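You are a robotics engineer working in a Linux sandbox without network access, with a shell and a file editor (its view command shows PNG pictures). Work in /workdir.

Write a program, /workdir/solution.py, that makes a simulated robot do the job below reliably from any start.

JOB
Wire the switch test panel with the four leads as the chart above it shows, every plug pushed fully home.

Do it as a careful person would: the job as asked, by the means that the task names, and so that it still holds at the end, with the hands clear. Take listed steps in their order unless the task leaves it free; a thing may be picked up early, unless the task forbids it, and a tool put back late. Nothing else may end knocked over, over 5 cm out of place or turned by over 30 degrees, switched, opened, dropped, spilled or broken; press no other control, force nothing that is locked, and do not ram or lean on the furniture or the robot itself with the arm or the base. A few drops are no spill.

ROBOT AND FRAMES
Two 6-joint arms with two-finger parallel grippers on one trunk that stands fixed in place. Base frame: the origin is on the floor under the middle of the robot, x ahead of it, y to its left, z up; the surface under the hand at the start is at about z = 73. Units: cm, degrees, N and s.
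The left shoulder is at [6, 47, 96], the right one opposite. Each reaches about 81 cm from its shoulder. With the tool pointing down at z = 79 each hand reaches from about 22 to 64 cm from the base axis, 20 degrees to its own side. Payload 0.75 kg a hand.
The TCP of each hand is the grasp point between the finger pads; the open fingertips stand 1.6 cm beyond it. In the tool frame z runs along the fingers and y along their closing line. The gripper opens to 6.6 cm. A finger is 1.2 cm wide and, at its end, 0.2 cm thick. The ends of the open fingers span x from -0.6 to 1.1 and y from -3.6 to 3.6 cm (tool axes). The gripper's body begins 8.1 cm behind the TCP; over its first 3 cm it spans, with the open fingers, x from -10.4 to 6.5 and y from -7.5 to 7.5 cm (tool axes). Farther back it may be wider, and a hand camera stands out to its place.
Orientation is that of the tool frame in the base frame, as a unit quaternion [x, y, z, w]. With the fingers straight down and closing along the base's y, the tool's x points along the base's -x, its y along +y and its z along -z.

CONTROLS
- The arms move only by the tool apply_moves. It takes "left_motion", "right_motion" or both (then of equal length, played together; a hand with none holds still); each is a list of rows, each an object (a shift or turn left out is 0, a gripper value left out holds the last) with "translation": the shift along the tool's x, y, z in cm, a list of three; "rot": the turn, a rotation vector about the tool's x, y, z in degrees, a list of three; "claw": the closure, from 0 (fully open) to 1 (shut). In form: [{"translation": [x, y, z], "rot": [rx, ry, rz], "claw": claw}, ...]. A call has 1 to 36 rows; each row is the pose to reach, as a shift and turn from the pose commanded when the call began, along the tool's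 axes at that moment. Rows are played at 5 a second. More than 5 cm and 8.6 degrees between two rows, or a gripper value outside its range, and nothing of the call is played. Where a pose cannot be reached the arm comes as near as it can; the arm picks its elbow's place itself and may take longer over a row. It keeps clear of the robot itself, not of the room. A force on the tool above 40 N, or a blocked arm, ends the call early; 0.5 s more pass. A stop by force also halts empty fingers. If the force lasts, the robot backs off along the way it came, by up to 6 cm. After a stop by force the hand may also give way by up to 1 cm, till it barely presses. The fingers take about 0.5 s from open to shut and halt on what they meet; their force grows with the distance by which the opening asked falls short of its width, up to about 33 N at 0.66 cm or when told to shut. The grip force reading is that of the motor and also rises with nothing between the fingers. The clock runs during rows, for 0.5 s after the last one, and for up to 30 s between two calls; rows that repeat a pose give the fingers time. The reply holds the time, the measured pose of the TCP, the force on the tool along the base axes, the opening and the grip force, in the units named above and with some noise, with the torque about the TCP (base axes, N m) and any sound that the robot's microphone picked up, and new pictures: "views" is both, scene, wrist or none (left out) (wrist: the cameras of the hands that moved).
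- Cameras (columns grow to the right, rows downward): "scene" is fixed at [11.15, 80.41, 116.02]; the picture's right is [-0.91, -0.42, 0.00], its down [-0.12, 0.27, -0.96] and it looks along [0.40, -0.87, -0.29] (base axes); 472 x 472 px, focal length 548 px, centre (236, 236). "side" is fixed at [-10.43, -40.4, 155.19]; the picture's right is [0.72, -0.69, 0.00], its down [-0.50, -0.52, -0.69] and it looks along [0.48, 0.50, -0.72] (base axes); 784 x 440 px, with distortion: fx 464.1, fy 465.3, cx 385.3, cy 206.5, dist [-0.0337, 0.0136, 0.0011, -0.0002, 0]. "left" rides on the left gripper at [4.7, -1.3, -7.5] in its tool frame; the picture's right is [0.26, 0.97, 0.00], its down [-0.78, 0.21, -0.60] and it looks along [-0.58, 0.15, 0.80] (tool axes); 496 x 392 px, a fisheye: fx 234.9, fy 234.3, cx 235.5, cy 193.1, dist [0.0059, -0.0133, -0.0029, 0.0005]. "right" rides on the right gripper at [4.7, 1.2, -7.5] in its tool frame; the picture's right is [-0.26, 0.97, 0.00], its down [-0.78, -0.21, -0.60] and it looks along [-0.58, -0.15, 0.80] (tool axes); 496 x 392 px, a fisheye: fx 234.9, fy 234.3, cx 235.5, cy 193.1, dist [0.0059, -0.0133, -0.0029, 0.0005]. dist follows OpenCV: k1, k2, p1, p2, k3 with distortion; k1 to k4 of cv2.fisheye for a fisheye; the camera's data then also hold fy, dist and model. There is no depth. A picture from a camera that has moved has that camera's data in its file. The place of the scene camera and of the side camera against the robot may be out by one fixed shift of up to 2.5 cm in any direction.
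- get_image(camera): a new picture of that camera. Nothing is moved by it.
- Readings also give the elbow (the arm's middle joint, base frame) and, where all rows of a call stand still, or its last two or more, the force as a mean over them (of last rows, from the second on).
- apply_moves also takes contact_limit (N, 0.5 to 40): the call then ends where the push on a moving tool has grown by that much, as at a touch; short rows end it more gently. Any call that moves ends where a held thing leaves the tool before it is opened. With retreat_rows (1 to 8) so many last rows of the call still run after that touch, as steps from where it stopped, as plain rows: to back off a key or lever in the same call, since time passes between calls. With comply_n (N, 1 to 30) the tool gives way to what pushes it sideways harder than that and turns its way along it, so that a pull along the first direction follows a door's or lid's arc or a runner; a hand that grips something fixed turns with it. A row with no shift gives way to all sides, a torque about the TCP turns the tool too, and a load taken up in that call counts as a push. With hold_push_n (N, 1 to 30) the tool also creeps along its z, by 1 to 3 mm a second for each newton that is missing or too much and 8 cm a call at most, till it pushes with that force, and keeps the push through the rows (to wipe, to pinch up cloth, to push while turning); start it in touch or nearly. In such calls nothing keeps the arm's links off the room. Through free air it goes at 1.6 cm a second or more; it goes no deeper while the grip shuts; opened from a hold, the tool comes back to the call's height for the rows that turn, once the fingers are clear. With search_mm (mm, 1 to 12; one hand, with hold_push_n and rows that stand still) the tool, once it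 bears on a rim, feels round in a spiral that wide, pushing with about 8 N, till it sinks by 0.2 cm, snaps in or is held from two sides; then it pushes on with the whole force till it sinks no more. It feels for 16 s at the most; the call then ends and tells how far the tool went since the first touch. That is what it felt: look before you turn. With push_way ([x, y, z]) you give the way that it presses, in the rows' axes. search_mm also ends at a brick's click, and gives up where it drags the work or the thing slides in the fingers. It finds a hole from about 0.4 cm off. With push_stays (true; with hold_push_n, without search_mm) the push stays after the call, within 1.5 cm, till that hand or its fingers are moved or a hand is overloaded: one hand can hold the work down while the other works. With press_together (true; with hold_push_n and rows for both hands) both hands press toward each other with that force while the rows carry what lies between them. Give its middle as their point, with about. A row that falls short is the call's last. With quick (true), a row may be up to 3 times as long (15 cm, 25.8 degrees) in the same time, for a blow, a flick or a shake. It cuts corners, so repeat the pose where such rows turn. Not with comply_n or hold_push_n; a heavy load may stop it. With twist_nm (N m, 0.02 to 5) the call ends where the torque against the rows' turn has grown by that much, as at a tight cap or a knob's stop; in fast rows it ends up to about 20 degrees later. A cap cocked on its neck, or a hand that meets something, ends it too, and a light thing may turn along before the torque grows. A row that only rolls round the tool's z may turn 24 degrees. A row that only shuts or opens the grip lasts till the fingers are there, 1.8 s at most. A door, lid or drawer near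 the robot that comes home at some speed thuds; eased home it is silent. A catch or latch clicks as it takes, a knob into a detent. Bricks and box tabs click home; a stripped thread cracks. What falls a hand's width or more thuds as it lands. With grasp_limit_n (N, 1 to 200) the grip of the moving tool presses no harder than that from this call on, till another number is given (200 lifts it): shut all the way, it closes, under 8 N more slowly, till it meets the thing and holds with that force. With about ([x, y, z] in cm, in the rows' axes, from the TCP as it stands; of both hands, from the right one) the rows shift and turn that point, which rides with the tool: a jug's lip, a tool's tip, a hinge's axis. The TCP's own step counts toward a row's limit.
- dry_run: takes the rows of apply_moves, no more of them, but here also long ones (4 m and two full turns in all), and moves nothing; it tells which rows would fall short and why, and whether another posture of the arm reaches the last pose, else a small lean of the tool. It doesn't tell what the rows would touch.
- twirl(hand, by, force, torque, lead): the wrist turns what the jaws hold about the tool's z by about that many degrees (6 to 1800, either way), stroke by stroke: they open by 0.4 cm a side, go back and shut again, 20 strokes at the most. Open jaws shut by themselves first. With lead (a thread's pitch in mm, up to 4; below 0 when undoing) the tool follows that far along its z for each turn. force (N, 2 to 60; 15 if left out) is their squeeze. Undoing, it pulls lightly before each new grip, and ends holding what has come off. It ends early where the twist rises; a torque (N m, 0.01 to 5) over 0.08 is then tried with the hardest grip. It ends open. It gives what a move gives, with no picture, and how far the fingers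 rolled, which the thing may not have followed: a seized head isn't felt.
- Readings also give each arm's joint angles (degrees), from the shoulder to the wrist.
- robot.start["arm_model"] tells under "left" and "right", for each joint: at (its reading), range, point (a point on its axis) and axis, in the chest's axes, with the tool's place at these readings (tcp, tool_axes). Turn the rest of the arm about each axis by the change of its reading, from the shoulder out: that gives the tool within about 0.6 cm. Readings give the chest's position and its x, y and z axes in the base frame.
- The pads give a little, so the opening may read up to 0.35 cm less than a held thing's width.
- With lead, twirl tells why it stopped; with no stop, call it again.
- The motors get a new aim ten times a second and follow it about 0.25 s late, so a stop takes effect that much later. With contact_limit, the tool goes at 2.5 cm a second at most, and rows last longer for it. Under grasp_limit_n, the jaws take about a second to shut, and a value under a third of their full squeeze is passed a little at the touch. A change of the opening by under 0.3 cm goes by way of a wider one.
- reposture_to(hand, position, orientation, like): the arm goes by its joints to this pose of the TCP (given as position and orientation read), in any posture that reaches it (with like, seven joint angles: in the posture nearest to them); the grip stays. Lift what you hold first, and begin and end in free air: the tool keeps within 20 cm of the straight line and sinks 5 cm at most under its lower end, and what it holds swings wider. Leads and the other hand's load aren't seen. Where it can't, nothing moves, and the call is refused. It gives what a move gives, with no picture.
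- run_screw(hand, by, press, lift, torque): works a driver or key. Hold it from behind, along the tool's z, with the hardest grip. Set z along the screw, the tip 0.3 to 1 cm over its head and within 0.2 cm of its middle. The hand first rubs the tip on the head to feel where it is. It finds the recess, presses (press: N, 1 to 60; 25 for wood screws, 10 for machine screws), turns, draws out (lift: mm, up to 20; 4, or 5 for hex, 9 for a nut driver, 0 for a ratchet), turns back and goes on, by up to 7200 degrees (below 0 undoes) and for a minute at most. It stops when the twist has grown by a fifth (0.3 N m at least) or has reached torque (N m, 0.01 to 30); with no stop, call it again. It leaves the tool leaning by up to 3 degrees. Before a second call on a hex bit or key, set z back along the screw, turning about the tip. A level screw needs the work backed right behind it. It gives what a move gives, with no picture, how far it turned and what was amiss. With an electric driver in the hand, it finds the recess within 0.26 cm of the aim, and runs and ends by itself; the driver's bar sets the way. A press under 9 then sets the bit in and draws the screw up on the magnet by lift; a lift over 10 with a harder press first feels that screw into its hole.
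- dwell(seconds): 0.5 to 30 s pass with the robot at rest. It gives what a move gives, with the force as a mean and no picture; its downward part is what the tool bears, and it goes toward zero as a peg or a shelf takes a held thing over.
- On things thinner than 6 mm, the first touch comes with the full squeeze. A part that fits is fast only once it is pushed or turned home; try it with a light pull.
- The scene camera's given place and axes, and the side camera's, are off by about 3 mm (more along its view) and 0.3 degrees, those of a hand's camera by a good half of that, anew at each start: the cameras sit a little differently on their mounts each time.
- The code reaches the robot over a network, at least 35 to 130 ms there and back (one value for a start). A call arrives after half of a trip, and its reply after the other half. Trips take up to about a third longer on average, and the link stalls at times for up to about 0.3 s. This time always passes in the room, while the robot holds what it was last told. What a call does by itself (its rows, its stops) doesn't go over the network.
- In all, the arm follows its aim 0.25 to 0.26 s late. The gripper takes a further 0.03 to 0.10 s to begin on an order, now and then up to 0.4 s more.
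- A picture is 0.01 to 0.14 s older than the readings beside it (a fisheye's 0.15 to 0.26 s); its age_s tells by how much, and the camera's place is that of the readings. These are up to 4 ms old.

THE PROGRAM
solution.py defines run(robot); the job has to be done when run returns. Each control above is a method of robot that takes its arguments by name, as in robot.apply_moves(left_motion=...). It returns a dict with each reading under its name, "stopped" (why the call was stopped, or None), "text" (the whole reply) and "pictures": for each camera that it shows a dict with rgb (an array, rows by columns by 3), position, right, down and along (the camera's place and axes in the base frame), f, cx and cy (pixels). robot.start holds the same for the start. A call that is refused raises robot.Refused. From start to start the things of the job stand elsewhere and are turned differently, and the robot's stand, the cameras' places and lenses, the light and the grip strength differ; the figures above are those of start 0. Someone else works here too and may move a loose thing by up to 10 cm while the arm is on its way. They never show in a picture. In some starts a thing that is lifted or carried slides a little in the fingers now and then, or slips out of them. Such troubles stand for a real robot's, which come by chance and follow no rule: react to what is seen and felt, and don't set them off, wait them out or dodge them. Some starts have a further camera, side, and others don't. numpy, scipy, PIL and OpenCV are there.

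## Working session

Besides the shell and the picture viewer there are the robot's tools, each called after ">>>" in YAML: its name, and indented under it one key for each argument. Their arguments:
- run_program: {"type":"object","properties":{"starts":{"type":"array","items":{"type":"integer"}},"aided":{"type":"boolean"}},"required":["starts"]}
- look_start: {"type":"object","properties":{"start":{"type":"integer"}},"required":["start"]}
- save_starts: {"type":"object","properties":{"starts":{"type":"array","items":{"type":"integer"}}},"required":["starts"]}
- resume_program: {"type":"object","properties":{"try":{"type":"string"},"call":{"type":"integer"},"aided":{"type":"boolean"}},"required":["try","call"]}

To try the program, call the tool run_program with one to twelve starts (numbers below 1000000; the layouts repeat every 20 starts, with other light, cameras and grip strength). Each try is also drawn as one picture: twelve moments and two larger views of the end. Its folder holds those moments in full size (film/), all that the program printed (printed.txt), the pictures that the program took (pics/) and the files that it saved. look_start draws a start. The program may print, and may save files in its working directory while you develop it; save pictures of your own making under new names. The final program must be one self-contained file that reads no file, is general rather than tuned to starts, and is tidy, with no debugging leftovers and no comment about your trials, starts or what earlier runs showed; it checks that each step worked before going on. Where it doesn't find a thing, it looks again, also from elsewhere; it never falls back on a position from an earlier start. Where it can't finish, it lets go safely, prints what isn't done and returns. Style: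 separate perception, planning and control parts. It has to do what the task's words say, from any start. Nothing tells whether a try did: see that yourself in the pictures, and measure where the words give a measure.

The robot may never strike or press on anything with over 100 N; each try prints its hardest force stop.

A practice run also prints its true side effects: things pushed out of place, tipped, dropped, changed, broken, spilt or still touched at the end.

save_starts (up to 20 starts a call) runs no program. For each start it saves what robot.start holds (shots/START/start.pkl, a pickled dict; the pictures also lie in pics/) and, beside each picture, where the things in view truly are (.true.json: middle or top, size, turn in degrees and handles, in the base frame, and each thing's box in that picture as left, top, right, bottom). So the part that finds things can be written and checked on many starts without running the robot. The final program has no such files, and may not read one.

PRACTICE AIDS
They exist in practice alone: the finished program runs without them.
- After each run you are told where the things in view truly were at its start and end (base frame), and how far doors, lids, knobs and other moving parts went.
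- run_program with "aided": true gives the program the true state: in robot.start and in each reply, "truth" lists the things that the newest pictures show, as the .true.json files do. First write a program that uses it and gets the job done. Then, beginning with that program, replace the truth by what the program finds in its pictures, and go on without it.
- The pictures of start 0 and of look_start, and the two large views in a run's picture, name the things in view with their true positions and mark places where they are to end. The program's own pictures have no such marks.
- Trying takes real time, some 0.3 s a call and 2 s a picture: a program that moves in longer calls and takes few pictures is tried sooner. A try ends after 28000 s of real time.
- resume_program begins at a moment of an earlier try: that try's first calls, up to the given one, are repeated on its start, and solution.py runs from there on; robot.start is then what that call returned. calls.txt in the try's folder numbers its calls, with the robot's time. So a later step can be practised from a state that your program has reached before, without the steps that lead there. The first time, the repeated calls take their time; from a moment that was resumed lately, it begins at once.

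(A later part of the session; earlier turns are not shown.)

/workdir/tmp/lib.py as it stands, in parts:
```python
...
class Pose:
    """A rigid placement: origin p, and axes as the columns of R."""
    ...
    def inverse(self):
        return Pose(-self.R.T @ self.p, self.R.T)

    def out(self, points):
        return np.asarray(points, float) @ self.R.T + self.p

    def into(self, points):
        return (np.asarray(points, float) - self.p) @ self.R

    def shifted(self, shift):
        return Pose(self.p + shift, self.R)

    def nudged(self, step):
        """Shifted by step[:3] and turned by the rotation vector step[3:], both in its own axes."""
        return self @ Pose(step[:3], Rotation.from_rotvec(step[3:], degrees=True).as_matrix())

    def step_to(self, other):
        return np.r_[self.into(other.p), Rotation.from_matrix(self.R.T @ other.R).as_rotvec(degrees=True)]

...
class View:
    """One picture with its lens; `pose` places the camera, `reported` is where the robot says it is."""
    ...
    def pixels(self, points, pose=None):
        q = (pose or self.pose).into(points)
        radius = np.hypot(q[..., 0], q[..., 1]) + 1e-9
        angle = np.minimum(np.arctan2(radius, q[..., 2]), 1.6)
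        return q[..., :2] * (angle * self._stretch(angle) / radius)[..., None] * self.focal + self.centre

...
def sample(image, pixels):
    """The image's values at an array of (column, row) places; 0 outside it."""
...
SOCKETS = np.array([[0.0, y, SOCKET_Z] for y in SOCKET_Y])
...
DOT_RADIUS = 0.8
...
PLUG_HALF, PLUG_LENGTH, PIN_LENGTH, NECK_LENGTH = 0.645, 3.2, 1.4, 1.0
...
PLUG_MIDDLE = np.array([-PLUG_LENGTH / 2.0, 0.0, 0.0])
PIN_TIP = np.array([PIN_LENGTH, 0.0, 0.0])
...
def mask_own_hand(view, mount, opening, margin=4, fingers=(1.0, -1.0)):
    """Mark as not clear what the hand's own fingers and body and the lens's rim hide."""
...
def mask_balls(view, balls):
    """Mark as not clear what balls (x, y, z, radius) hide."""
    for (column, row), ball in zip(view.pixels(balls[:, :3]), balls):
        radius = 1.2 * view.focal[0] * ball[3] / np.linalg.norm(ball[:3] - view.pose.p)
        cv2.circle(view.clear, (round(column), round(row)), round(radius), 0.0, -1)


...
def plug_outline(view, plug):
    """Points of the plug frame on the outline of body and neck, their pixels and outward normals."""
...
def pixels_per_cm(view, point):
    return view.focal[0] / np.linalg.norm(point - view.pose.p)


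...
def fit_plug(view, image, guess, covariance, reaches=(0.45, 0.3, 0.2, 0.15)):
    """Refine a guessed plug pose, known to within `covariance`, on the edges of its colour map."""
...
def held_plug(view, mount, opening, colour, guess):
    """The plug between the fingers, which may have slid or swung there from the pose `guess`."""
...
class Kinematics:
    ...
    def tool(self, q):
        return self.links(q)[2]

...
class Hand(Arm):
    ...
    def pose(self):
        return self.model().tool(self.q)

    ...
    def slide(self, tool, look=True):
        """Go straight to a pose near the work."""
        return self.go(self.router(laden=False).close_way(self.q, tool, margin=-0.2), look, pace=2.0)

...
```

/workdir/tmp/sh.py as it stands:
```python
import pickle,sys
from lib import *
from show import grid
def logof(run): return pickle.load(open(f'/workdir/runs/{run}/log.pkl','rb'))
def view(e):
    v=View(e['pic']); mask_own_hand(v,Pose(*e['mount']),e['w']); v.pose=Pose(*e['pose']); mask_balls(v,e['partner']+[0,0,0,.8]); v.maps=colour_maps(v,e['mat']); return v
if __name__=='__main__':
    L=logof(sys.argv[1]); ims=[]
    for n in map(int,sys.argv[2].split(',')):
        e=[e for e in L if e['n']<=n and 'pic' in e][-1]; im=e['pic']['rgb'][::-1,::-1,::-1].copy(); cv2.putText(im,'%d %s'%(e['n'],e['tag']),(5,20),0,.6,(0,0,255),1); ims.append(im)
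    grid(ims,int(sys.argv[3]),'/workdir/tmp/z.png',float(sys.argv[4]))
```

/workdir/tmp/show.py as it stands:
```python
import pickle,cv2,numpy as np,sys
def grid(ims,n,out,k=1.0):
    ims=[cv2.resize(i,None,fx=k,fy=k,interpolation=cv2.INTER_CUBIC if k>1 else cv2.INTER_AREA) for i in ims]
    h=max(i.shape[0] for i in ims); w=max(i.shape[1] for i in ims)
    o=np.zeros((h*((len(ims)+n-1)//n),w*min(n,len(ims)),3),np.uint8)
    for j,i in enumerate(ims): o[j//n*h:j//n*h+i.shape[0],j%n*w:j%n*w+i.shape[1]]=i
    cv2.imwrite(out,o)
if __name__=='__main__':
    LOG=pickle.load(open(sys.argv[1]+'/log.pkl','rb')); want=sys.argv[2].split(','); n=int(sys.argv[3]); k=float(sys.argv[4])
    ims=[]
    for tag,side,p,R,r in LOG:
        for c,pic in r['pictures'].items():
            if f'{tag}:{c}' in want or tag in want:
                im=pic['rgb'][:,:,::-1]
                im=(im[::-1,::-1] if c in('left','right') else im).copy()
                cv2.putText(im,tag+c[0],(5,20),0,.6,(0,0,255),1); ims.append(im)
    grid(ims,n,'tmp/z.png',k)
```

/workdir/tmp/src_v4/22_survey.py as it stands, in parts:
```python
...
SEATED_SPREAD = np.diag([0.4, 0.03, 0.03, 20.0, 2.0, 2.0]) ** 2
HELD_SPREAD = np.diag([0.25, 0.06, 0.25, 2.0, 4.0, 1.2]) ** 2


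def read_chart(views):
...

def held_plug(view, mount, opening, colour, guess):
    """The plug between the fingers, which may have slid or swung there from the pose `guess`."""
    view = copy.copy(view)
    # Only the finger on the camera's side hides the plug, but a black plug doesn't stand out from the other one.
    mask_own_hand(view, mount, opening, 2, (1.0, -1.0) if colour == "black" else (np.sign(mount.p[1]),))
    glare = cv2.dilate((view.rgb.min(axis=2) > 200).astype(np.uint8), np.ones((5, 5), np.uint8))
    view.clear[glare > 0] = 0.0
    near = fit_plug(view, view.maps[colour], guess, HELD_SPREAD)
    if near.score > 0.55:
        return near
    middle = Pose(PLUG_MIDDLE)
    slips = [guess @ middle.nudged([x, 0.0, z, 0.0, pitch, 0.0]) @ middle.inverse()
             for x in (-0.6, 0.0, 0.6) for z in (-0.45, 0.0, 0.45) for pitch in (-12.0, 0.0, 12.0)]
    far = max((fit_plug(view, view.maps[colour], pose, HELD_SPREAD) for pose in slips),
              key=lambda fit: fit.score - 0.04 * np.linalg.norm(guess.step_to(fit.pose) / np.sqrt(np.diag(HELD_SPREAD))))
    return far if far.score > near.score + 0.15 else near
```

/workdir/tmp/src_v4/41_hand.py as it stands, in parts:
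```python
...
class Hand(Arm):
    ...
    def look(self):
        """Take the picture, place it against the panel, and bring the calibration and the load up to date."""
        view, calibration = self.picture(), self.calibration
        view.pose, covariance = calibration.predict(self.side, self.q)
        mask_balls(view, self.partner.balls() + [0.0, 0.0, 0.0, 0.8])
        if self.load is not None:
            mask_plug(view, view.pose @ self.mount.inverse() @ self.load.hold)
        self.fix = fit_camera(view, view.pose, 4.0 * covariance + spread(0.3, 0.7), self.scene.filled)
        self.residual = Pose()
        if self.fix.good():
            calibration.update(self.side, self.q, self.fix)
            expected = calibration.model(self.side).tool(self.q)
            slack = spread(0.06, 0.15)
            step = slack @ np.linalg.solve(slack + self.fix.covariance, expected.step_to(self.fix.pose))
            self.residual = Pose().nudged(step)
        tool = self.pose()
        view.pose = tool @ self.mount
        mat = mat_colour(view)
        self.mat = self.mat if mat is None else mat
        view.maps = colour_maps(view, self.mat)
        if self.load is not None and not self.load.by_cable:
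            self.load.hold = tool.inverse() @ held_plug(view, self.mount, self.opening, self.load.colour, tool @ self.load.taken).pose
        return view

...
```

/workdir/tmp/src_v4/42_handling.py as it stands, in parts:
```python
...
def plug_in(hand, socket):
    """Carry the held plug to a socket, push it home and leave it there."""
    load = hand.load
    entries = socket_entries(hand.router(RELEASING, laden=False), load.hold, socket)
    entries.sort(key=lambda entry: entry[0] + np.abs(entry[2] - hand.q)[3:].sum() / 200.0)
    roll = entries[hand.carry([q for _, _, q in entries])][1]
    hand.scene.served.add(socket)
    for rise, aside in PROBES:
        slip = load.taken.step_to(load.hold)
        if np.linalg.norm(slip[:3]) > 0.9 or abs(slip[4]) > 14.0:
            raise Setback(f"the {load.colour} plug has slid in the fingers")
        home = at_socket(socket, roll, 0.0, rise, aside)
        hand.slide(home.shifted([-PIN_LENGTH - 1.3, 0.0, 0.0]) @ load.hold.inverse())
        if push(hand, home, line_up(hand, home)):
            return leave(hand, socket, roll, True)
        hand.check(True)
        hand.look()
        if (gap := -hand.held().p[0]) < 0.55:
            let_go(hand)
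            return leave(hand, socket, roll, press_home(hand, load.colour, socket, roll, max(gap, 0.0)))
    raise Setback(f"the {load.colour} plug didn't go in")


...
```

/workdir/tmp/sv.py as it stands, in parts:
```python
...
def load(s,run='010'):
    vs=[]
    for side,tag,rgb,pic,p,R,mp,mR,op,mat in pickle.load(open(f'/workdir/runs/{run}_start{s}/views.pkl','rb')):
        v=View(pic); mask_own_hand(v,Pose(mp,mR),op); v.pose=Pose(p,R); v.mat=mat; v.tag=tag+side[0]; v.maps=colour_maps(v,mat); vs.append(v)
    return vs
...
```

```bash
cd /workdir/tmp; cat > ih2.py <<'EOF'
from sh import *
import lib
np.set_printoptions(precision=2,suppress=True,linewidth=200)
D=pickle.load(open('ih.pkl','rb'))
def evaluate(f,show=None,only=None):
    errs=[]; last=None; ims=[]
    for e in D:
        if only and e['colour']!=only: continue
        v=view(e); mount=Pose(*e['mount']); tool=v.pose@mount.inverse(); taken=Pose(*e['taken'])
        if (e['run'],e['grp'])!=last: hold=taken; last=(e['run'],e['grp'])
        fit=f(v,mount,e['w'],e['colour'],tool@taken,tool@hold); hold=tool.inverse()@fit.pose
        d=fit.pose.into(e['mid'])-[-1.4,0,0]; pitch=np.degrees(np.arcsin(fit.pose.R[2,0]))
        near=fit.pose.out(PIN_TIP)[0]>-2.0 and fit.pose.p[2]>3.5
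        dp=abs(abs(e['tilt']-90)-abs(pitch))
        errs.append((e['colour']=='black',near,d[0],d[2],dp,fit.score))
        if show and near and np.hypot(d[0],d[2])>show:
            print(e['run'],e['n'],e['colour'],d,'tilt',e['tilt'],'pitch %.0f score %.2f'%(pitch,fit.score),taken.step_to(hold)[[0,2,4]])
            c=v.pixels(fit.pose.out(PLUG_MIDDLE)).astype(int); x0,y0=np.clip(c-60,0,[376,272])
            im=np.hstack([np.clip(v.rgb[y0:y0+120,x0:x0+120,::-1]*2.0,0,255).astype(np.uint8),cv2.cvtColor((v.maps[e['colour']][y0:y0+120,x0:x0+120]*255).astype(np.uint8),cv2.COLOR_GRAY2BGR)])
            im=cv2.resize(im,None,fx=2,fy=2)
            tp=fit.pose.shifted(e['mid']-fit.pose.out([-1.4,0,0]))
            for P,col in((fit.pose,(0,0,255)),(tp,(0,255,0))):
                for p in plug_outline(v,P)[1]:
                    for o in(0,240): cv2.circle(im,tuple(((p-[x0,y0]+.25)*2+[o,0]).astype(int)),1,col,-1)
            im=im[::-1,::-1].copy(); cv2.putText(im,'%s %d'%(e['run'],e['n']),(5,15),0,.5,(0,255,255),1); ims.append(im)
    E=np.array(errs,float)
    for b in(1,0):
        for n in(1,0):
            S=E[(E[:,0]==b)&(E[:,1]==n)]
            if len(S): print('black' if b else 'other','near' if n else 'far',len(S),'median',np.median(S[:,2:],0),'mean|.|',np.abs(S[:,2:5]).mean(0),'z>.25: %d  x>.35: %d pitch>5: %d'%((np.abs(S[:,3])>.25).sum(),(np.abs(S[:,2])>.35).sum(),(S[:,4]>5).sum()))
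    if ims: grid(ims[:20],4,'z.png',1.0)
if __name__=='__main__':
    evaluate(lambda v,m,w,c,taken,last: held_plug(v,m,w,c,taken),0.35)
EOF
python3 ih2.py
```

```text
013_start30 175 blue [-0.36  0.06 -0.11] tilt 91 pitch 2 score 0.68 [ 0.11  0.13 -2.3 ]
013_start30 176 blue [-0.39  0.01  0.13] tilt 89 pitch -2 score 0.72 [ 0.08  0.03 -0.1 ]
013_start30 177 blue [-0.33 -0.16 -0.35] tilt 91 pitch -1 score 0.75 [ 0.14  0.01 -0.1 ]
013_start30 178 blue [-0.35  0.05 -0.27] tilt 91 pitch -1 score 0.69 [ 0.13  0.02 -0.09]
013_start30 194 blue [-0.14  0.03 -0.53] tilt 91 pitch 0 score 0.66 [ 0.03  0.12 -1.65]
013_start30 196 blue [-0.25  0.02 -0.25] tilt 91 pitch -1 score 0.69 [ 0.03  0.09 -1.05]
013_start30 198 blue [-0.24 -0.13 -0.53] tilt 92 pitch 1 score 0.68 [ 0.08  0.1  -1.57]
013_start30 199 blue [-0.34 -0.1  -0.3 ] tilt 92 pitch 1 score 0.68 [ 0.1   0.11 -2.15]
013_start30 214 blue [-0.26 -0.06 -0.55] tilt 94 pitch 2 score 0.73 [ 0.02  0.17 -3.59]
013_start30 217 blue [-0.11  0.04 -0.66] tilt 91 pitch -0 score 0.69 [ 0.01  0.19 -3.92]
013_start30 218 blue [-0.11  0.04 -0.58] tilt 91 pitch -0 score 0.69 [ 0.02  0.19 -3.92]
013_start30 219 blue [-0.16  0.02 -0.54] tilt 91 pitch -1 score 0.68 [-0.03  0.21 -3.83]
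013_start30 231 blue [-0.23 -0.01 -0.54] tilt 91 pitch -1 score 0.68 [ 0.01  0.18 -3.72]
013_start30 234 blue [-0.18  0.01 -0.58] tilt 91 pitch -1 score 0.66 [-0.01  0.2  -3.99]
013_start30 247 blue [-0.22  0.01 -0.49] tilt 92 pitch 0 score 0.68 [ 0.03  0.18 -4.66]
013_start30 250 blue [-0.16 -0.   -0.59] tilt 90 pitch -1 score 0.67 [ 0.02  0.2  -4.27]
013_start30 251 blue [-0.01  0.05 -0.48] tilt 91 pitch -1 score 0.67 [ 0.03  0.2  -4.46]
013_start30 262 blue [-0.18  0.01 -0.5 ] tilt 92 pitch -0 score 0.72 [ 0.02  0.19 -4.3 ]
013_start30 266 blue [-0.13  0.03 -0.52] tilt 91 pitch -1 score 0.62 [ 0.02  0.2  -4.34]
013_start30 279 blue [-0.27 -0.07 -0.57] tilt 92 pitch -0 score 0.65 [ 0.01  0.19 -4.5 ]
013_start30 281 blue [-0.1   0.1  -0.61] tilt 91 pitch -0 score 0.65 [-0.    0.21 -4.96]
013_start30 282 blue [-0.02 -0.03 -0.42] tilt 90 pitch -1 score 0.65 [ 0.    0.2  -4.83]
013_start30 283 blue [-0.18  0.07 -0.78] tilt 91 pitch -1 score 0.60 [ 0.01  0.21 -4.51]
013_start30 284 blue [-0.24  0.02 -0.66] tilt 91 pitch -1 score 0.68 [ 0.01  0.21 -4.5 ]
013_start30 295 blue [-0.24 -0.01 -0.54] tilt 91 pitch -1 score 0.66 [ 0.01  0.19 -4.15]
013_start30 298 blue [-0.08  0.02 -0.6 ] tilt 91 pitch -1 score 0.67 [ 0.    0.2  -4.55]
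013_start30 299 blue [-0.19 -0.02 -0.69] tilt 91 pitch -1 score 0.62 [-0.01  0.21 -4.4 ]
013_start30 300 blue [-0.2   0.12 -0.63] tilt 90 pitch -2 score 0.66 [-0.01  0.19 -4.1 ]
013_start30 301 blue [-0.3  -0.1  -0.59] tilt 91 pitch -1 score 0.63 [ 0.    0.19 -4.14]
013_start30 302 blue [-0.08 -0.16 -0.43] tilt 91 pitch -1 score 0.65 [-0.02  0.2  -4.23]
013_start30 338 black [ 0.28 -0.13 -0.36] tilt 90 pitch 10 score 0.80 [  0.03   1.06 -12.91]
013_start30 340 black [ 0.13 -0.42  0.38] tilt 89 pitch -4 score 0.27 [0.09 0.05 0.74]
013_start30 365 black [-0.33 -0.15  0.18] tilt 83 pitch -10 score 0.53 [0.54 0.09 1.24]
013_start30 435 yellow [-0.   -0.03 -0.64] tilt 90 pitch -1 score 0.67 [-0.08  0.08 -0.23]
013_start30 438 yellow [ 0.16 -0.03 -0.73] tilt 90 pitch -0 score 0.62 [-0.07  0.1  -1.11]
013_start30 439 yellow [ 0.06  0.06 -0.72] tilt 90 pitch -0 score 0.60 [-0.08  0.11 -0.8 ]
013_start30 450 yellow [ 0.01 -0.04 -0.74] tilt 91 pitch -0 score 0.65 [-0.05  0.1  -0.85]
013_start30 452 yellow [ 0.03  0.06 -0.77] tilt 91 pitch -0 score 0.64 [-0.06  0.11 -0.92]
013_start30 453 yellow [ 0.08 -0.   -0.69] tilt 91 pitch -0 score 0.59 [-0.06  0.11 -0.76]
013_start30 464 yellow [ 0.02 -0.02 -0.75] tilt 92 pitch 1 score 0.67 [-0.06  0.13 -1.22]
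013_start30 466 yellow [ 0.07 -0.06 -0.72] tilt 92 pitch 1 score 0.62 [-0.06  0.14 -1.18]
013_start30 467 yellow [ 0.02 -0.02 -0.72] tilt 92 pitch 1 score 0.63 [-0.07  0.15 -1.48]
013_start30 468 yellow [ 0.05 -0.01 -0.73] tilt 92 pitch 1 score 0.64 [-0.07  0.15 -1.84]
013_start30 479 yellow [ 0.05  0.03 -0.73] tilt 91 pitch -0 score 0.64 [-0.06  0.14 -1.71]
013_start30 482 yellow [ 0.06  0.05 -0.72] tilt 91 pitch -0 score 0.62 [-0.06  0.17 -2.01]
013_start30 483 yellow [ 0.06  0.03 -0.79] tilt 91 pitch -0 score 0.62 [-0.07  0.19 -1.99]
013_start30 494 yellow [ 0.04 -0.06 -0.69] tilt 91 pitch -0 score 0.66 [-0.05  0.15 -1.76]
013_start30 497 yellow [ 0.11 -0.01 -0.77] tilt 91 pitch -0 score 0.62 [-0.07  0.17 -1.89]
013_start30 509 yellow [-0.07 -0.03 -0.75] tilt 93 pitch 0 score 0.63 [-0.05  0.19 -2.34]
013_start30 512 yellow [ 0.08 -0.04 -0.72] tilt 93 pitch 1 score 0.58 [-0.05  0.22 -2.94]
013_start30 523 yellow [-0.09  0.01 -0.68] tilt 93 pitch -0 score 0.65 [-0.03  0.19 -2.64]
013_start30 525 yellow [ 0.05 -0.04 -0.71] tilt 92 pitch -1 score 0.64 [-0.05  0.21 -2.6 ]
013_start30 526 yellow [ 0.09 -0.1  -0.7 ] tilt 92 pitch -0 score 0.62 [-0.08  0.22 -3.08]
013_start30 537 yellow [ 0.    0.03 -0.78] tilt 92 pitch 0 score 0.59 [-0.06  0.24 -3.  ]
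013_start30 540 yellow [ 0.04  0.01 -0.78] tilt 92 pitch -0 score 0.58 [-0.07  0.26 -3.25]
013_start32 196 black [-0.14 -0.12 -0.36] tilt 89 pitch 11 score 0.70 [ -0.12   0.61 -12.14]
013_start33 133 black [-0.39  0.03  0.04] tilt 85 pitch 2 score 0.67 [-0.01  0.11  1.38]
013_start33 151 black [-0.36 -0.06 -0.11] tilt 83 pitch -4 score 0.79 [-0.   -0.17  6.43]
013_start33 152 black [-0.32  0.12  0.27] tilt 87 pitch -1 score 0.72 [ 0.02 -0.2   6.71]
013_start33 155 black [-0.24 -0.07 -0.31] tilt 83 pitch 1 score 0.74 [-0.01  0.11  1.41]
013_start33 156 black [-0.45  0.04 -0.21] tilt 83 pitch 2 score 0.71 [-0.02  0.16  0.42]
013_start33 157 black [-0.15  0.02  0.36] tilt 82 pitch -0 score 0.62 [-0.01 -0.2   0.78]
013_start33 178 black [-0.32 -0.02  0.27] tilt 82 pitch 1 score 0.57 [-0.05 -0.31  1.83]
014_start43 100 black [ 0.28 -0.06 -0.22] tilt 95 pitch 1 score 0.69 [-0.15  0.31 -4.78]
014_start43 117 black [-0.51 -0.04 -0.62] tilt 98 pitch -2 score 0.53 [0.65 0.63 0.86]
014_start43 175 black [ 0.51 -0.04 -0.15] tilt 97 pitch 0 score 0.58 [ 0.07  0.58 -1.11]
014_start43 178 black [ 0.62 -0.02 -0.14] tilt 97 pitch 0 score 0.48 [-0.04  0.59 -1.19]
014_start43 191 black [0.51 0.06 0.29] tilt 93 pitch -3 score 0.38 [-0.03  0.1   1.33]
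black near 117 median [-0.09  0.    1.45  0.67] mean|.| [0.16 0.11 2.8 ] z>.25: 11  x>.35: 7 pitch>5: 26
black far 66 median [-0.13 -0.07  1.78  0.69] mean|.| [0.18 0.11 2.27] z>.25: 3  x>.35: 4 pitch>5: 4
other near 90 median [-0.12 -0.43  0.74  0.66] mean|.| [0.14 0.38 0.95] z>.25: 52  x>.35: 2 pitch>5: 0
other far 39 median [-0.22 -0.03  1.03  0.7 ] mean|.| [0.2  0.1  1.34] z>.25: 4  x>.35: 2 pitch>5: 0
```

View /workdir/tmp/z.png

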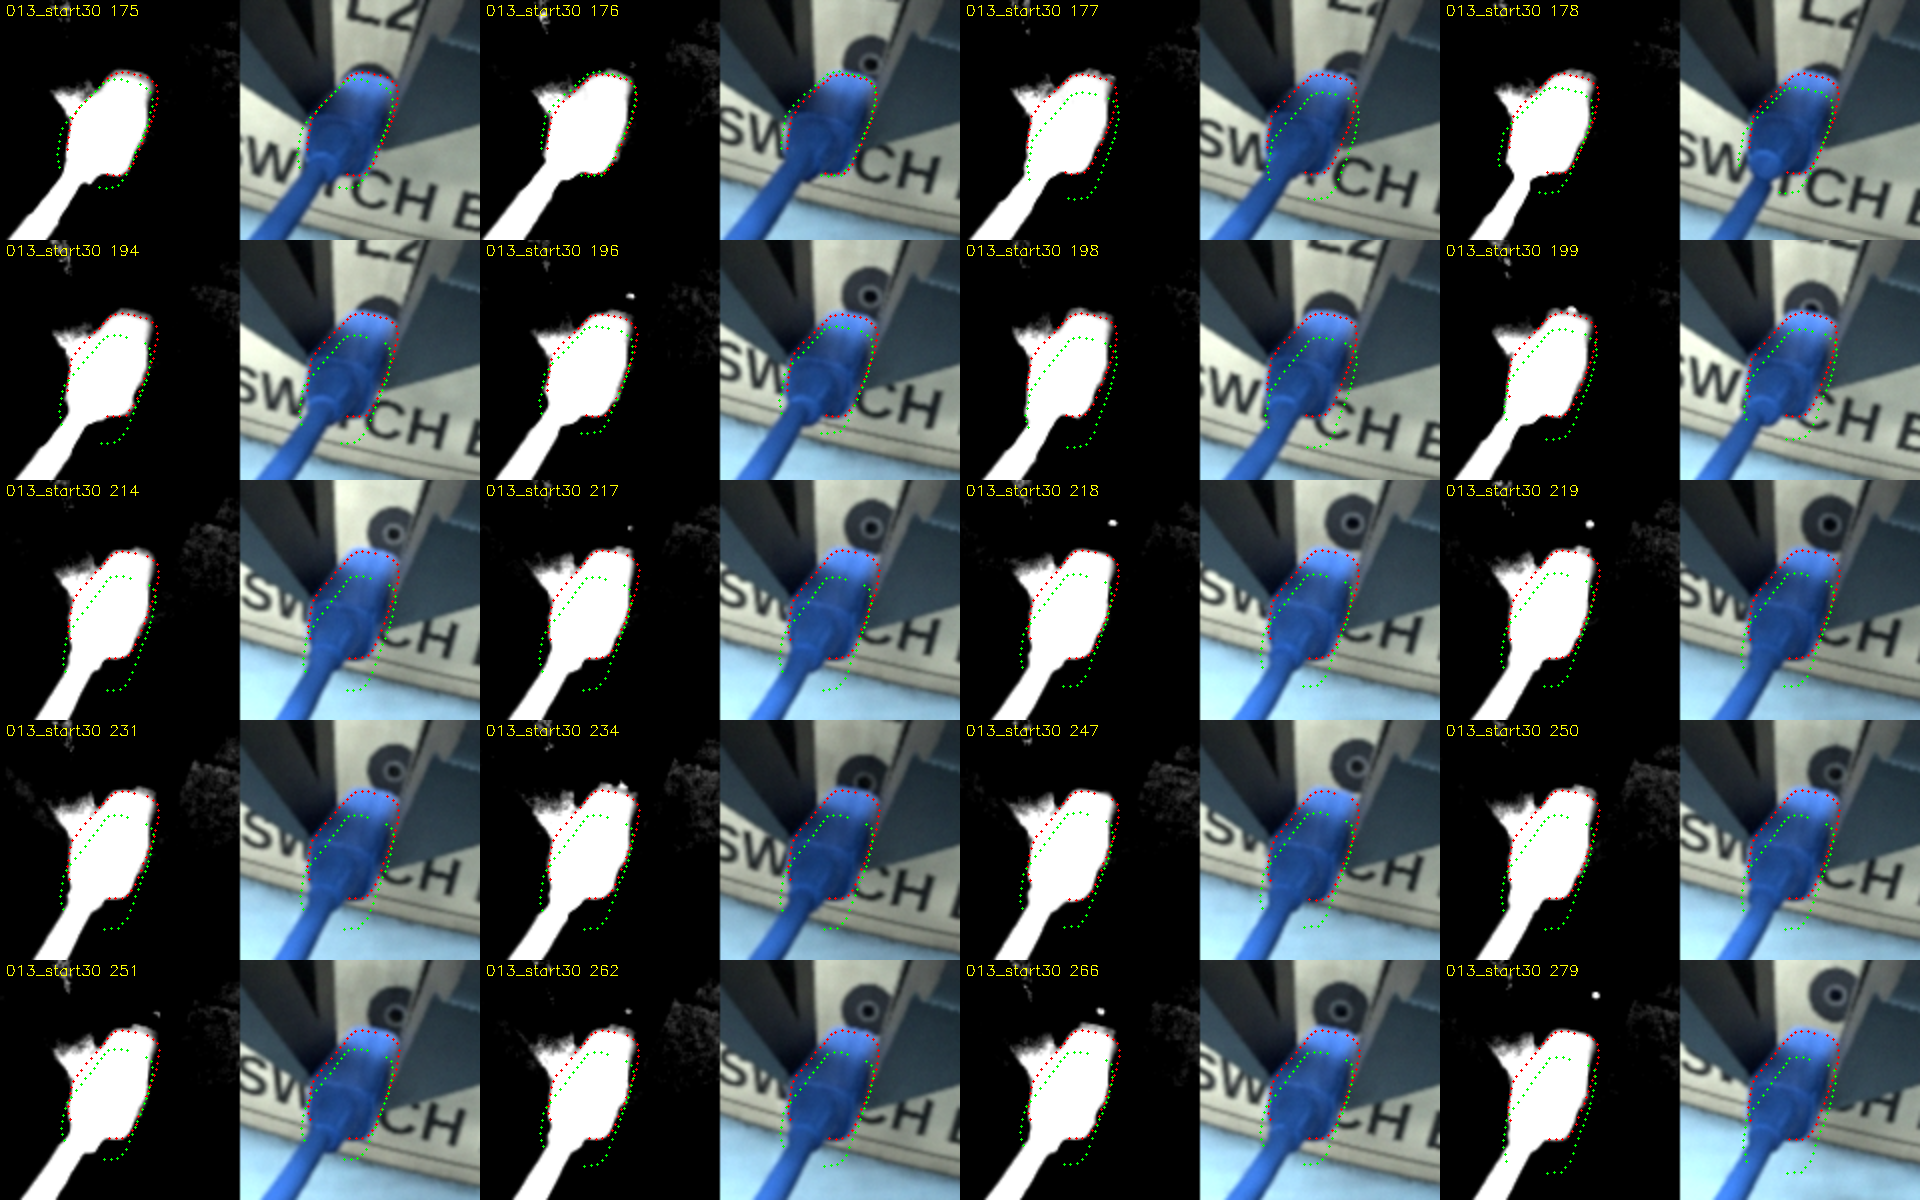

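```bash
cd /workdir/tmp; sed -i "s/^D=pickle.load(open('ih.pkl','rb'))/D=[e for e in pickle.load(open('ih.pkl','rb')) if e['run']!='013_start30']/; s/if show and near and np.hypot(d\[0\],d\[2\])>show:/if show and near and (np.hypot(d[0],d[2])>show or dp>5):/" ih2.py; python3 ih2.py
```

```text
013_start32 191 black [-0.1   0.01 -0.18] tilt 91 pitch 14 score 0.75 [ -0.12   0.5  -12.95]
013_start32 196 black [-0.14 -0.12 -0.36] tilt 89 pitch 11 score 0.70 [ -0.12   0.61 -12.14]
013_start33 124 black [-0.32  0.01  0.09] tilt 81 pitch -3 score 0.62 [ 0.01 -0.07  3.04]
013_start33 126 black [-0.05  0.08 -0.01] tilt 84 pitch -0 score 0.55 [-0.01  0.04  2.71]
013_start33 128 black [-0.26 -0.   -0.07] tilt 83 pitch -0 score 0.66 [-0.    0.01  2.78]
013_start33 129 black [-0.21  0.01  0.19] tilt 83 pitch -1 score 0.63 [-0.03 -0.    3.29]
013_start33 131 black [-0.23 -0.04 -0.22] tilt 81 pitch -1 score 0.68 [-0.03  0.11  1.42]
013_start33 132 black [-0.2   0.04  0.08] tilt 81 pitch -4 score 0.79 [ 0.01 -0.03  3.73]
013_start33 133 black [-0.39  0.03  0.04] tilt 85 pitch 2 score 0.67 [-0.01  0.11  1.38]
013_start33 134 black [-0.2  -0.04 -0.02] tilt 83 pitch 1 score 0.56 [-0.04  0.09  1.85]
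013_start33 150 black [-0.22 -0.03 -0.19] tilt 83 pitch 1 score 0.72 [-0.01  0.07  1.92]
013_start33 151 black [-0.36 -0.06 -0.11] tilt 83 pitch -4 score 0.79 [-0.   -0.17  6.43]
013_start33 152 black [-0.32  0.12  0.27] tilt 87 pitch -1 score 0.72 [ 0.02 -0.2   6.71]
013_start33 154 black [-0.2  -0.06 -0.19] tilt 83 pitch 1 score 0.72 [-0.04  0.12  1.23]
013_start33 155 black [-0.24 -0.07 -0.31] tilt 83 pitch 1 score 0.74 [-0.01  0.11  1.41]
013_start33 156 black [-0.45  0.04 -0.21] tilt 83 pitch 2 score 0.71 [-0.02  0.16  0.42]
013_start33 157 black [-0.15  0.02  0.36] tilt 82 pitch -0 score 0.62 [-0.01 -0.2   0.78]
013_start33 158 black [-0.18  0.03  0.28] tilt 81 pitch -2 score 0.68 [-0.01  0.04  2.29]
013_start33 178 black [-0.32 -0.02  0.27] tilt 82 pitch 1 score 0.57 [-0.05 -0.31  1.83]
013_start33 181 black [-0.15 -0.03 -0.11] tilt 81 pitch 0 score 0.66 [-0.07  0.11  2.14]
013_start33 182 black [-0.27  0.06 -0.2 ] tilt 81 pitch 0 score 0.69 [-0.05  0.08  2.13]
013_start33 194 black [-0.23  0.04 -0.15] tilt 81 pitch 1 score 0.68 [-0.05  0.16  0.9 ]
013_start33 197 black [-0.26 -0.04 -0.06] tilt 81 pitch -0 score 0.71 [-0.02  0.1   1.88]
014_start43 100 black [ 0.28 -0.06 -0.22] tilt 95 pitch 1 score 0.69 [-0.15  0.31 -4.78]
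014_start43 106 black [ 0.11 -0.07  0.14] tilt 90 pitch -9 score 0.50 [ 0.   -0.02 -0.23]
014_start43 107 black [ 0.08 -0.07  0.05] tilt 98 pitch -0 score 0.42 [-0.04 -0.04 -0.48]
014_start43 117 black [-0.51 -0.04 -0.62] tilt 98 pitch -2 score 0.53 [0.65 0.63 0.86]
014_start43 175 black [ 0.51 -0.04 -0.15] tilt 97 pitch 0 score 0.58 [ 0.07  0.58 -1.11]
014_start43 178 black [ 0.62 -0.02 -0.14] tilt 97 pitch 0 score 0.48 [-0.04  0.59 -1.19]
014_start43 191 black [0.51 0.06 0.29] tilt 93 pitch -3 score 0.38 [-0.03  0.1   1.33]
black near 97 median [-0.1   0.01  1.26  0.68] mean|.| [0.16 0.1  2.78] z>.25: 8  x>.35: 7 pitch>5: 24
black far 62 median [-0.14 -0.06  1.72  0.69] mean|.| [0.18 0.1  2.22] z>.25: 2  x>.35: 4 pitch>5: 4
other near 29 median [-0.1  -0.03  0.72  0.67] mean|.| [0.12 0.07 1.01] z>.25: 0  x>.35: 0 pitch>5: 0
other far 32 median [-0.2  -0.03  0.94  0.72] mean|.| [0.19 0.06 1.19] z>.25: 1  x>.35: 2 pitch>5: 0
```

View /workdir/tmp/z.png

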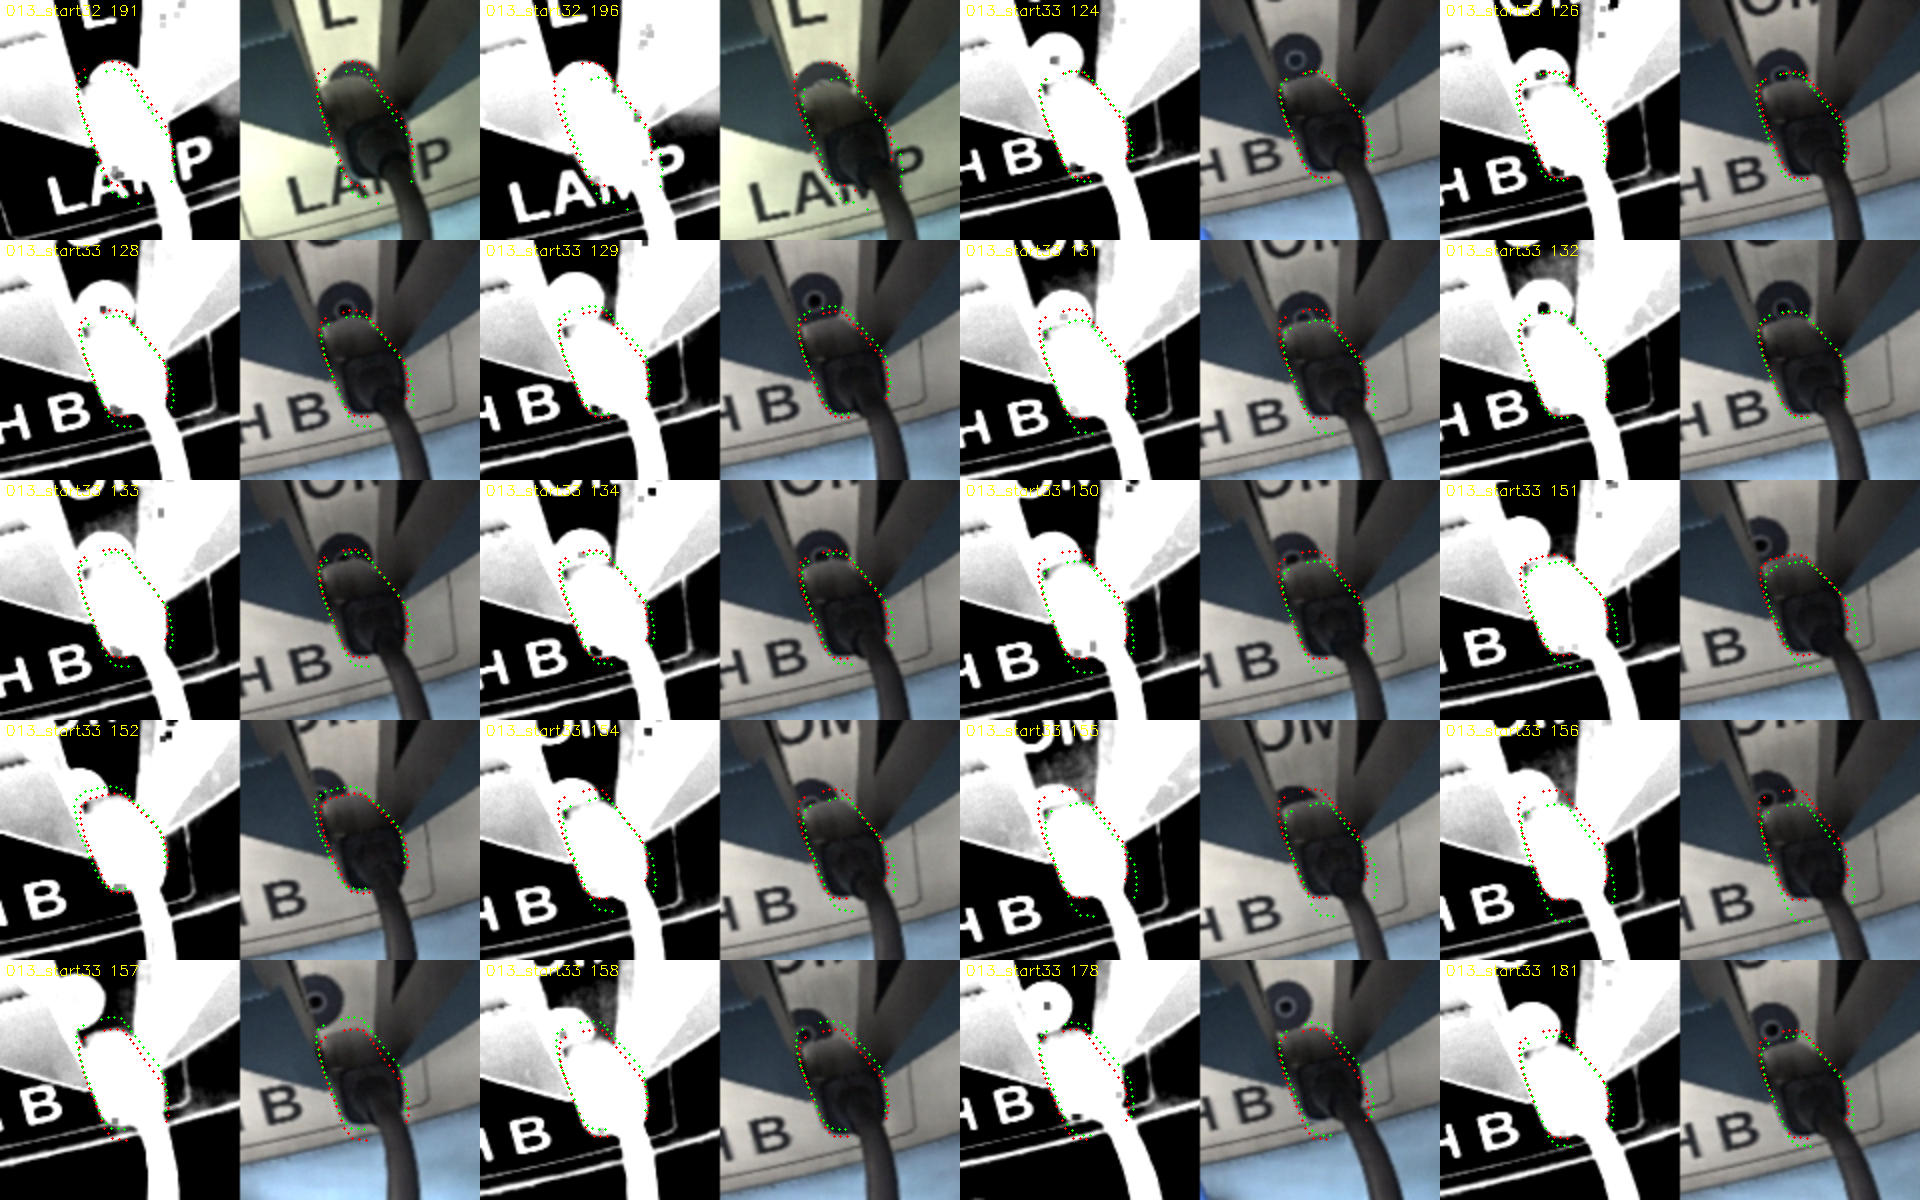

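```bash
cd /workdir && python3 - <<'EOF'
p='src/22_survey.py'; s=open(p).read()
a=s.index('def held_plug(')
s=s[:a]+'''def held_plug(view, mount, opening, colour, taken, last):
    """The plug between the fingers, which may have slid or swung there since it was `taken` or `last` seen."""
    view = copy.copy(view)
    # Only the finger on the camera's side hides the plug, but a black plug doesn't stand out from the other one.
    mask_own_hand(view, mount, opening, 2, (1.0, -1.0) if colour == "black" else (np.sign(mount.p[1]),))
    glare = cv2.dilate((view.rgb.min(axis=2) > 200).astype(np.uint8), np.ones((5, 5), np.uint8))
    view.clear[glare > 0] = 0.0
    if colour == "black":
        # Nor does it from a socket's ring; with one behind its front edge, only a slide along the pin can be seen.
        mask_balls(view, np.column_stack([SOCKETS, np.full(len(SOCKETS), 0.85 * DOT_RADIUS)]))
        if last.p[0] > -PIN_LENGTH - 1.5 and last.p[2] > 3.0:
            return fit_plug(view, view.maps[colour], last, SLIDING_SPREAD)
    near = fit_plug(view, view.maps[colour], taken, HELD_SPREAD)
    if near.score > 0.55:
        return near
    middle = Pose(PLUG_MIDDLE)
    slips = [taken @ middle.nudged([x, 0.0, z, 0.0, pitch, 0.0]) @ middle.inverse()
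             for x in (-0.6, 0.0, 0.6) for z in (-0.45, 0.0, 0.45) for pitch in (-12.0, 0.0, 12.0)]
    far = max((fit_plug(view, view.maps[colour], pose, HELD_SPREAD) for pose in slips),
              key=lambda fit: fit.score - 0.04 * np.linalg.norm(taken.step_to(fit.pose) / np.sqrt(np.diag(HELD_SPREAD))))
    return far if far.score > near.score + 0.15 else near


'''
s=s.replace("HELD_SPREAD = np.diag([0.25, 0.06, 0.25, 2.0, 4.0, 1.2]) ** 2\n","HELD_SPREAD = np.diag([0.25, 0.06, 0.25, 2.0, 4.0, 1.2]) ** 2\nSLIDING_SPREAD = np.diag([0.15, 0.01, 0.01, 0.1, 0.2, 0.1]) ** 2\n")
open(p,'w').write(s)
p='src/41_hand.py'; s=open(p).read()
s=s.replace('''            self.load.hold = tool.inverse() @ held_plug(view, self.mount, self.opening, self.load.colour, tool @ self.load.taken).pose
''','''            seen = held_plug(view, self.mount, self.opening, self.load.colour, tool @ self.load.taken, tool @ self.load.hold)
            self.load.hold = tool.inverse() @ seen.pose
''')
open(p,'w').write(s)
EOF
./build.sh tmp/hook.py; cd tmp; cat > ih3.py <<'EOF'
from ih2 import *
# ring clearance against tip distance; and pictures of the far fits for black
ims=[]
for e in D:
    if e['colour']!='black': continue
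    v=View(e['pic']); v.pose=Pose(*e['pose']); B=v.pose@Pose(*e['mount']).inverse()@Pose(*e['hold'])
    if -1.6<B.out(PIN_TIP)[0]<-1.1:
        k=np.argmin(np.linalg.norm(SOCKETS-B.p,axis=1)); row=[]
        for back in (1.3,1.7,2.1,2.5):
            sh=SOCKETS[k]-[back,0,0]-B.out(PIN_TIP); v2=copy.copy(v); v2.pose=v.pose.shifted(sh)
            px=plug_outline(v2,B.shifted(sh))[1]; row.append((np.linalg.norm(px-v2.pixels(SOCKETS[k]),axis=1).min()/pixels_per_cm(v2,SOCKETS[k])-DOT_RADIUS).round(2))
        print(e['run'],e['n'],row)
EOF
python3 ih3.py
```

```text
013_start31 357 [np.float64(-0.65), np.float64(-0.72), np.float64(-0.77), np.float64(-0.71)]
013_start31 374 [np.float64(-0.64), np.float64(-0.72), np.float64(-0.78), np.float64(-0.72)]
013_start31 412 [np.float64(-0.38), np.float64(-0.27), np.float64(-0.14), np.float64(-0.01)]
013_start32 153 [np.float64(-0.4), np.float64(-0.29), np.float64(-0.17), np.float64(-0.05)]
013_start32 191 [np.float64(-0.47), np.float64(-0.41), np.float64(-0.34), np.float64(-0.27)]
013_start33 45 [np.float64(-0.3), np.float64(-0.18), np.float64(-0.05), np.float64(0.08)]
013_start33 68 [np.float64(-0.38), np.float64(-0.26), np.float64(-0.13), np.float64(0.01)]
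013_start33 85 [np.float64(-0.38), np.float64(-0.27), np.float64(-0.14), np.float64(-0.02)]
013_start33 101 [np.float64(-0.39), np.float64(-0.28), np.float64(-0.17), np.float64(-0.05)]
013_start33 147 [np.float64(-0.59), np.float64(-0.46), np.float64(-0.33), np.float64(-0.19)]
013_start33 178 [np.float64(-0.36), np.float64(-0.25), np.float64(-0.13), np.float64(0.0)]
013_start33 194 [np.float64(-0.41), np.float64(-0.32), np.float64(-0.21), np.float64(-0.09)]
013_start33 234 [np.float64(-0.12), np.float64(0.05), np.float64(0.22), np.float64(0.39)]
013_start33 272 [np.float64(-0.43), np.float64(-0.33), np.float64(-0.23), np.float64(-0.11)]
014_start43 46 [np.float64(-0.7), np.float64(-0.6), np.float64(-0.5), np.float64(-0.39)]
014_start43 100 [np.float64(-0.31), np.float64(-0.18), np.float64(-0.04), np.float64(0.1)]
014_start43 175 [np.float64(-0.45), np.float64(-0.37), np.float64(-0.27), np.float64(-0.16)]
014_start44 294 [np.float64(-0.62), np.float64(-0.51), np.float64(-0.4), np.float64(-0.29)]
014_start44 330 [np.float64(-0.36), np.float64(-0.24), np.float64(-0.11), np.float64(0.02)]
014_start46 141 [np.float64(-0.45), np.float64(-0.35), np.float64(-0.24), np.float64(-0.13)]
014_start46 177 [np.float64(-0.38), np.float64(-0.25), np.float64(-0.12), np.float64(0.02)]
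014_start51 351 [np.float64(-0.44), np.float64(-0.34), np.float64(-0.24), np.float64(-0.13)]
014_start51 403 [np.float64(-0.36), np.float64(-0.24), np.float64(-0.12), np.float64(0.01)]
```

```bash
cd /workdir && python3 - <<'EOF'
p='src/22_survey.py'; s=open(p).read()
s=s.replace('''        mask_balls(view, np.column_stack([SOCKETS, np.full(len(SOCKETS), 0.85 * DOT_RADIUS)]))
        if last.p[0] > -PIN_LENGTH - 1.5 and last.p[2] > 3.0:
            return''','''        mask_balls(view, np.column_stack([SOCKETS, np.full(len(SOCKETS), 0.85 * DOT_RADIUS)]))
        if last.p[0] > -PIN_LENGTH - 2.0 and not sample(view.clear, view.pixels(last.out([0.0, 0.0, PLUG_HALF]))):
            return''')
open(p,'w').write(s)
p='src/42_handling.py'; s=open(p).read()
s=s.replace('''        hand.slide(home.shifted([-PIN_LENGTH - 1.3, 0.0, 0.0]) @ load.hold.inverse())
''','''        # A black plug is first shown to the camera against the bare panel under the socket.
        hand.slide(home @ Pose([-PIN_LENGTH - 1.4, 0.0, -0.8 * (load.colour == "black")]) @ load.hold.inverse())
''')
open(p,'w').write(s)
EOF
./build.sh tmp/hook.py; cd tmp; sed -i 's/held_plug(v,m,w,c,taken),0.35/held_plug(v,m,w,c,taken,last),0.35/' ih2.py; python3 ih2.py
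```

```text
013_start33 124 black [-0.27  0.01  0.02] tilt 81 pitch -0 score 0.73 [-0.03  0.08  0.27]
013_start33 129 black [-0.28  0.03  0.18] tilt 83 pitch 2 score 0.72 [0.04 0.09 0.34]
013_start33 130 black [-0.4   0.09  0.13] tilt 83 pitch 2 score 0.88 [0.07 0.09 0.36]
013_start33 131 black [-0.33 -0.02 -0.17] tilt 81 pitch 0 score 0.90 [0.07 0.09 0.37]
013_start33 132 black [-0.26  0.05  0.06] tilt 81 pitch -0 score 0.93 [0.08 0.09 0.38]
013_start33 133 black [-0.49  0.05  0.09] tilt 85 pitch 3 score 0.91 [0.09 0.09 0.38]
013_start33 147 black [-0.32 -0.01 -0.04] tilt 82 pitch 1 score 0.77 [0.03 0.09 0.38]
013_start33 150 black [-0.31 -0.   -0.17] tilt 83 pitch 2 score 0.78 [0.07 0.09 0.38]
013_start33 151 black [-0.43 -0.04 -0.19] tilt 83 pitch 2 score 0.67 [0.06 0.09 0.39]
013_start33 152 black [-0.33  0.13  0.17] tilt 87 pitch 5 score 0.66 [0.08 0.09 0.4 ]
013_start33 153 black [-0.25  0.08  0.3 ] tilt 87 pitch 5 score 0.70 [0.07 0.09 0.4 ]
013_start33 154 black [-0.3  -0.04 -0.13] tilt 83 pitch 2 score 0.76 [0.06 0.09 0.4 ]
013_start33 155 black [-0.33 -0.05 -0.26] tilt 83 pitch 2 score 0.78 [0.08 0.09 0.41]
013_start33 156 black [-0.55  0.06 -0.14] tilt 83 pitch 2 score 0.77 [0.08 0.09 0.41]
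013_start33 157 black [-0.2   0.03  0.08] tilt 82 pitch 0 score 0.59 [0.04 0.09 0.4 ]
013_start33 158 black [-0.23  0.05  0.28] tilt 81 pitch -0 score 0.74 [0.05 0.09 0.41]
013_start33 178 black [-0.34 -0.04 -0.09] tilt 82 pitch 2 score 0.79 [-0.02  0.09  0.41]
013_start33 181 black [-0.25 -0.01 -0.05] tilt 81 pitch 2 score 0.72 [0.04 0.09 0.44]
013_start33 182 black [-0.37  0.08 -0.16] tilt 81 pitch 2 score 0.74 [0.04 0.09 0.45]
013_start33 194 black [-0.33  0.06 -0.07] tilt 81 pitch 1 score 0.78 [0.05 0.09 0.46]
013_start33 197 black [-0.35 -0.02 -0.01] tilt 81 pitch 1 score 0.79 [0.07 0.09 0.47]
014_start43 103 black [ 0.42 -0.02 -0.09] tilt 95 pitch 0 score 0.56 [-0.15  0.23 -4.07]
014_start43 104 black [ 0.07  0.02 -0.15] tilt 99 pitch 4 score 0.57 [-0.12  0.23 -4.08]
014_start43 105 black [0.41 0.06 0.15] tilt 98 pitch 3 score 0.58 [-0.08  0.23 -4.09]
014_start43 106 black [ 0.22 -0.07 -0.03] tilt 90 pitch -5 score 0.64 [-0.11  0.23 -4.1 ]
014_start43 117 black [ 0.29 -0.06 -0.12] tilt 98 pitch 3 score 0.30 [-0.17  0.23 -4.1 ]
014_start43 175 black [ 0.13 -0.03 -0.04] tilt 97 pitch 2 score 0.66 [ 0.46  0.52 -2.79]
014_start43 178 black [ 0.17 -0.03 -0.02] tilt 97 pitch 2 score 0.40 [ 0.41  0.52 -2.79]
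black near 97 median [-0.1  -0.    1.68  0.74] mean|.| [0.16 0.07 2.59] z>.25: 3  x>.35: 8 pitch>5: 21
black far 62 median [-0.14 -0.06  1.72  0.69] mean|.| [0.18 0.1  2.23] z>.25: 2  x>.35: 4 pitch>5: 4
other near 29 median [-0.1  -0.03  0.72  0.67] mean|.| [0.12 0.07 1.01] z>.25: 0  x>.35: 0 pitch>5: 0
other far 32 median [-0.2  -0.03  0.94  0.72] mean|.| [0.19 0.06 1.19] z>.25: 1  x>.35: 2 pitch>5: 0
```

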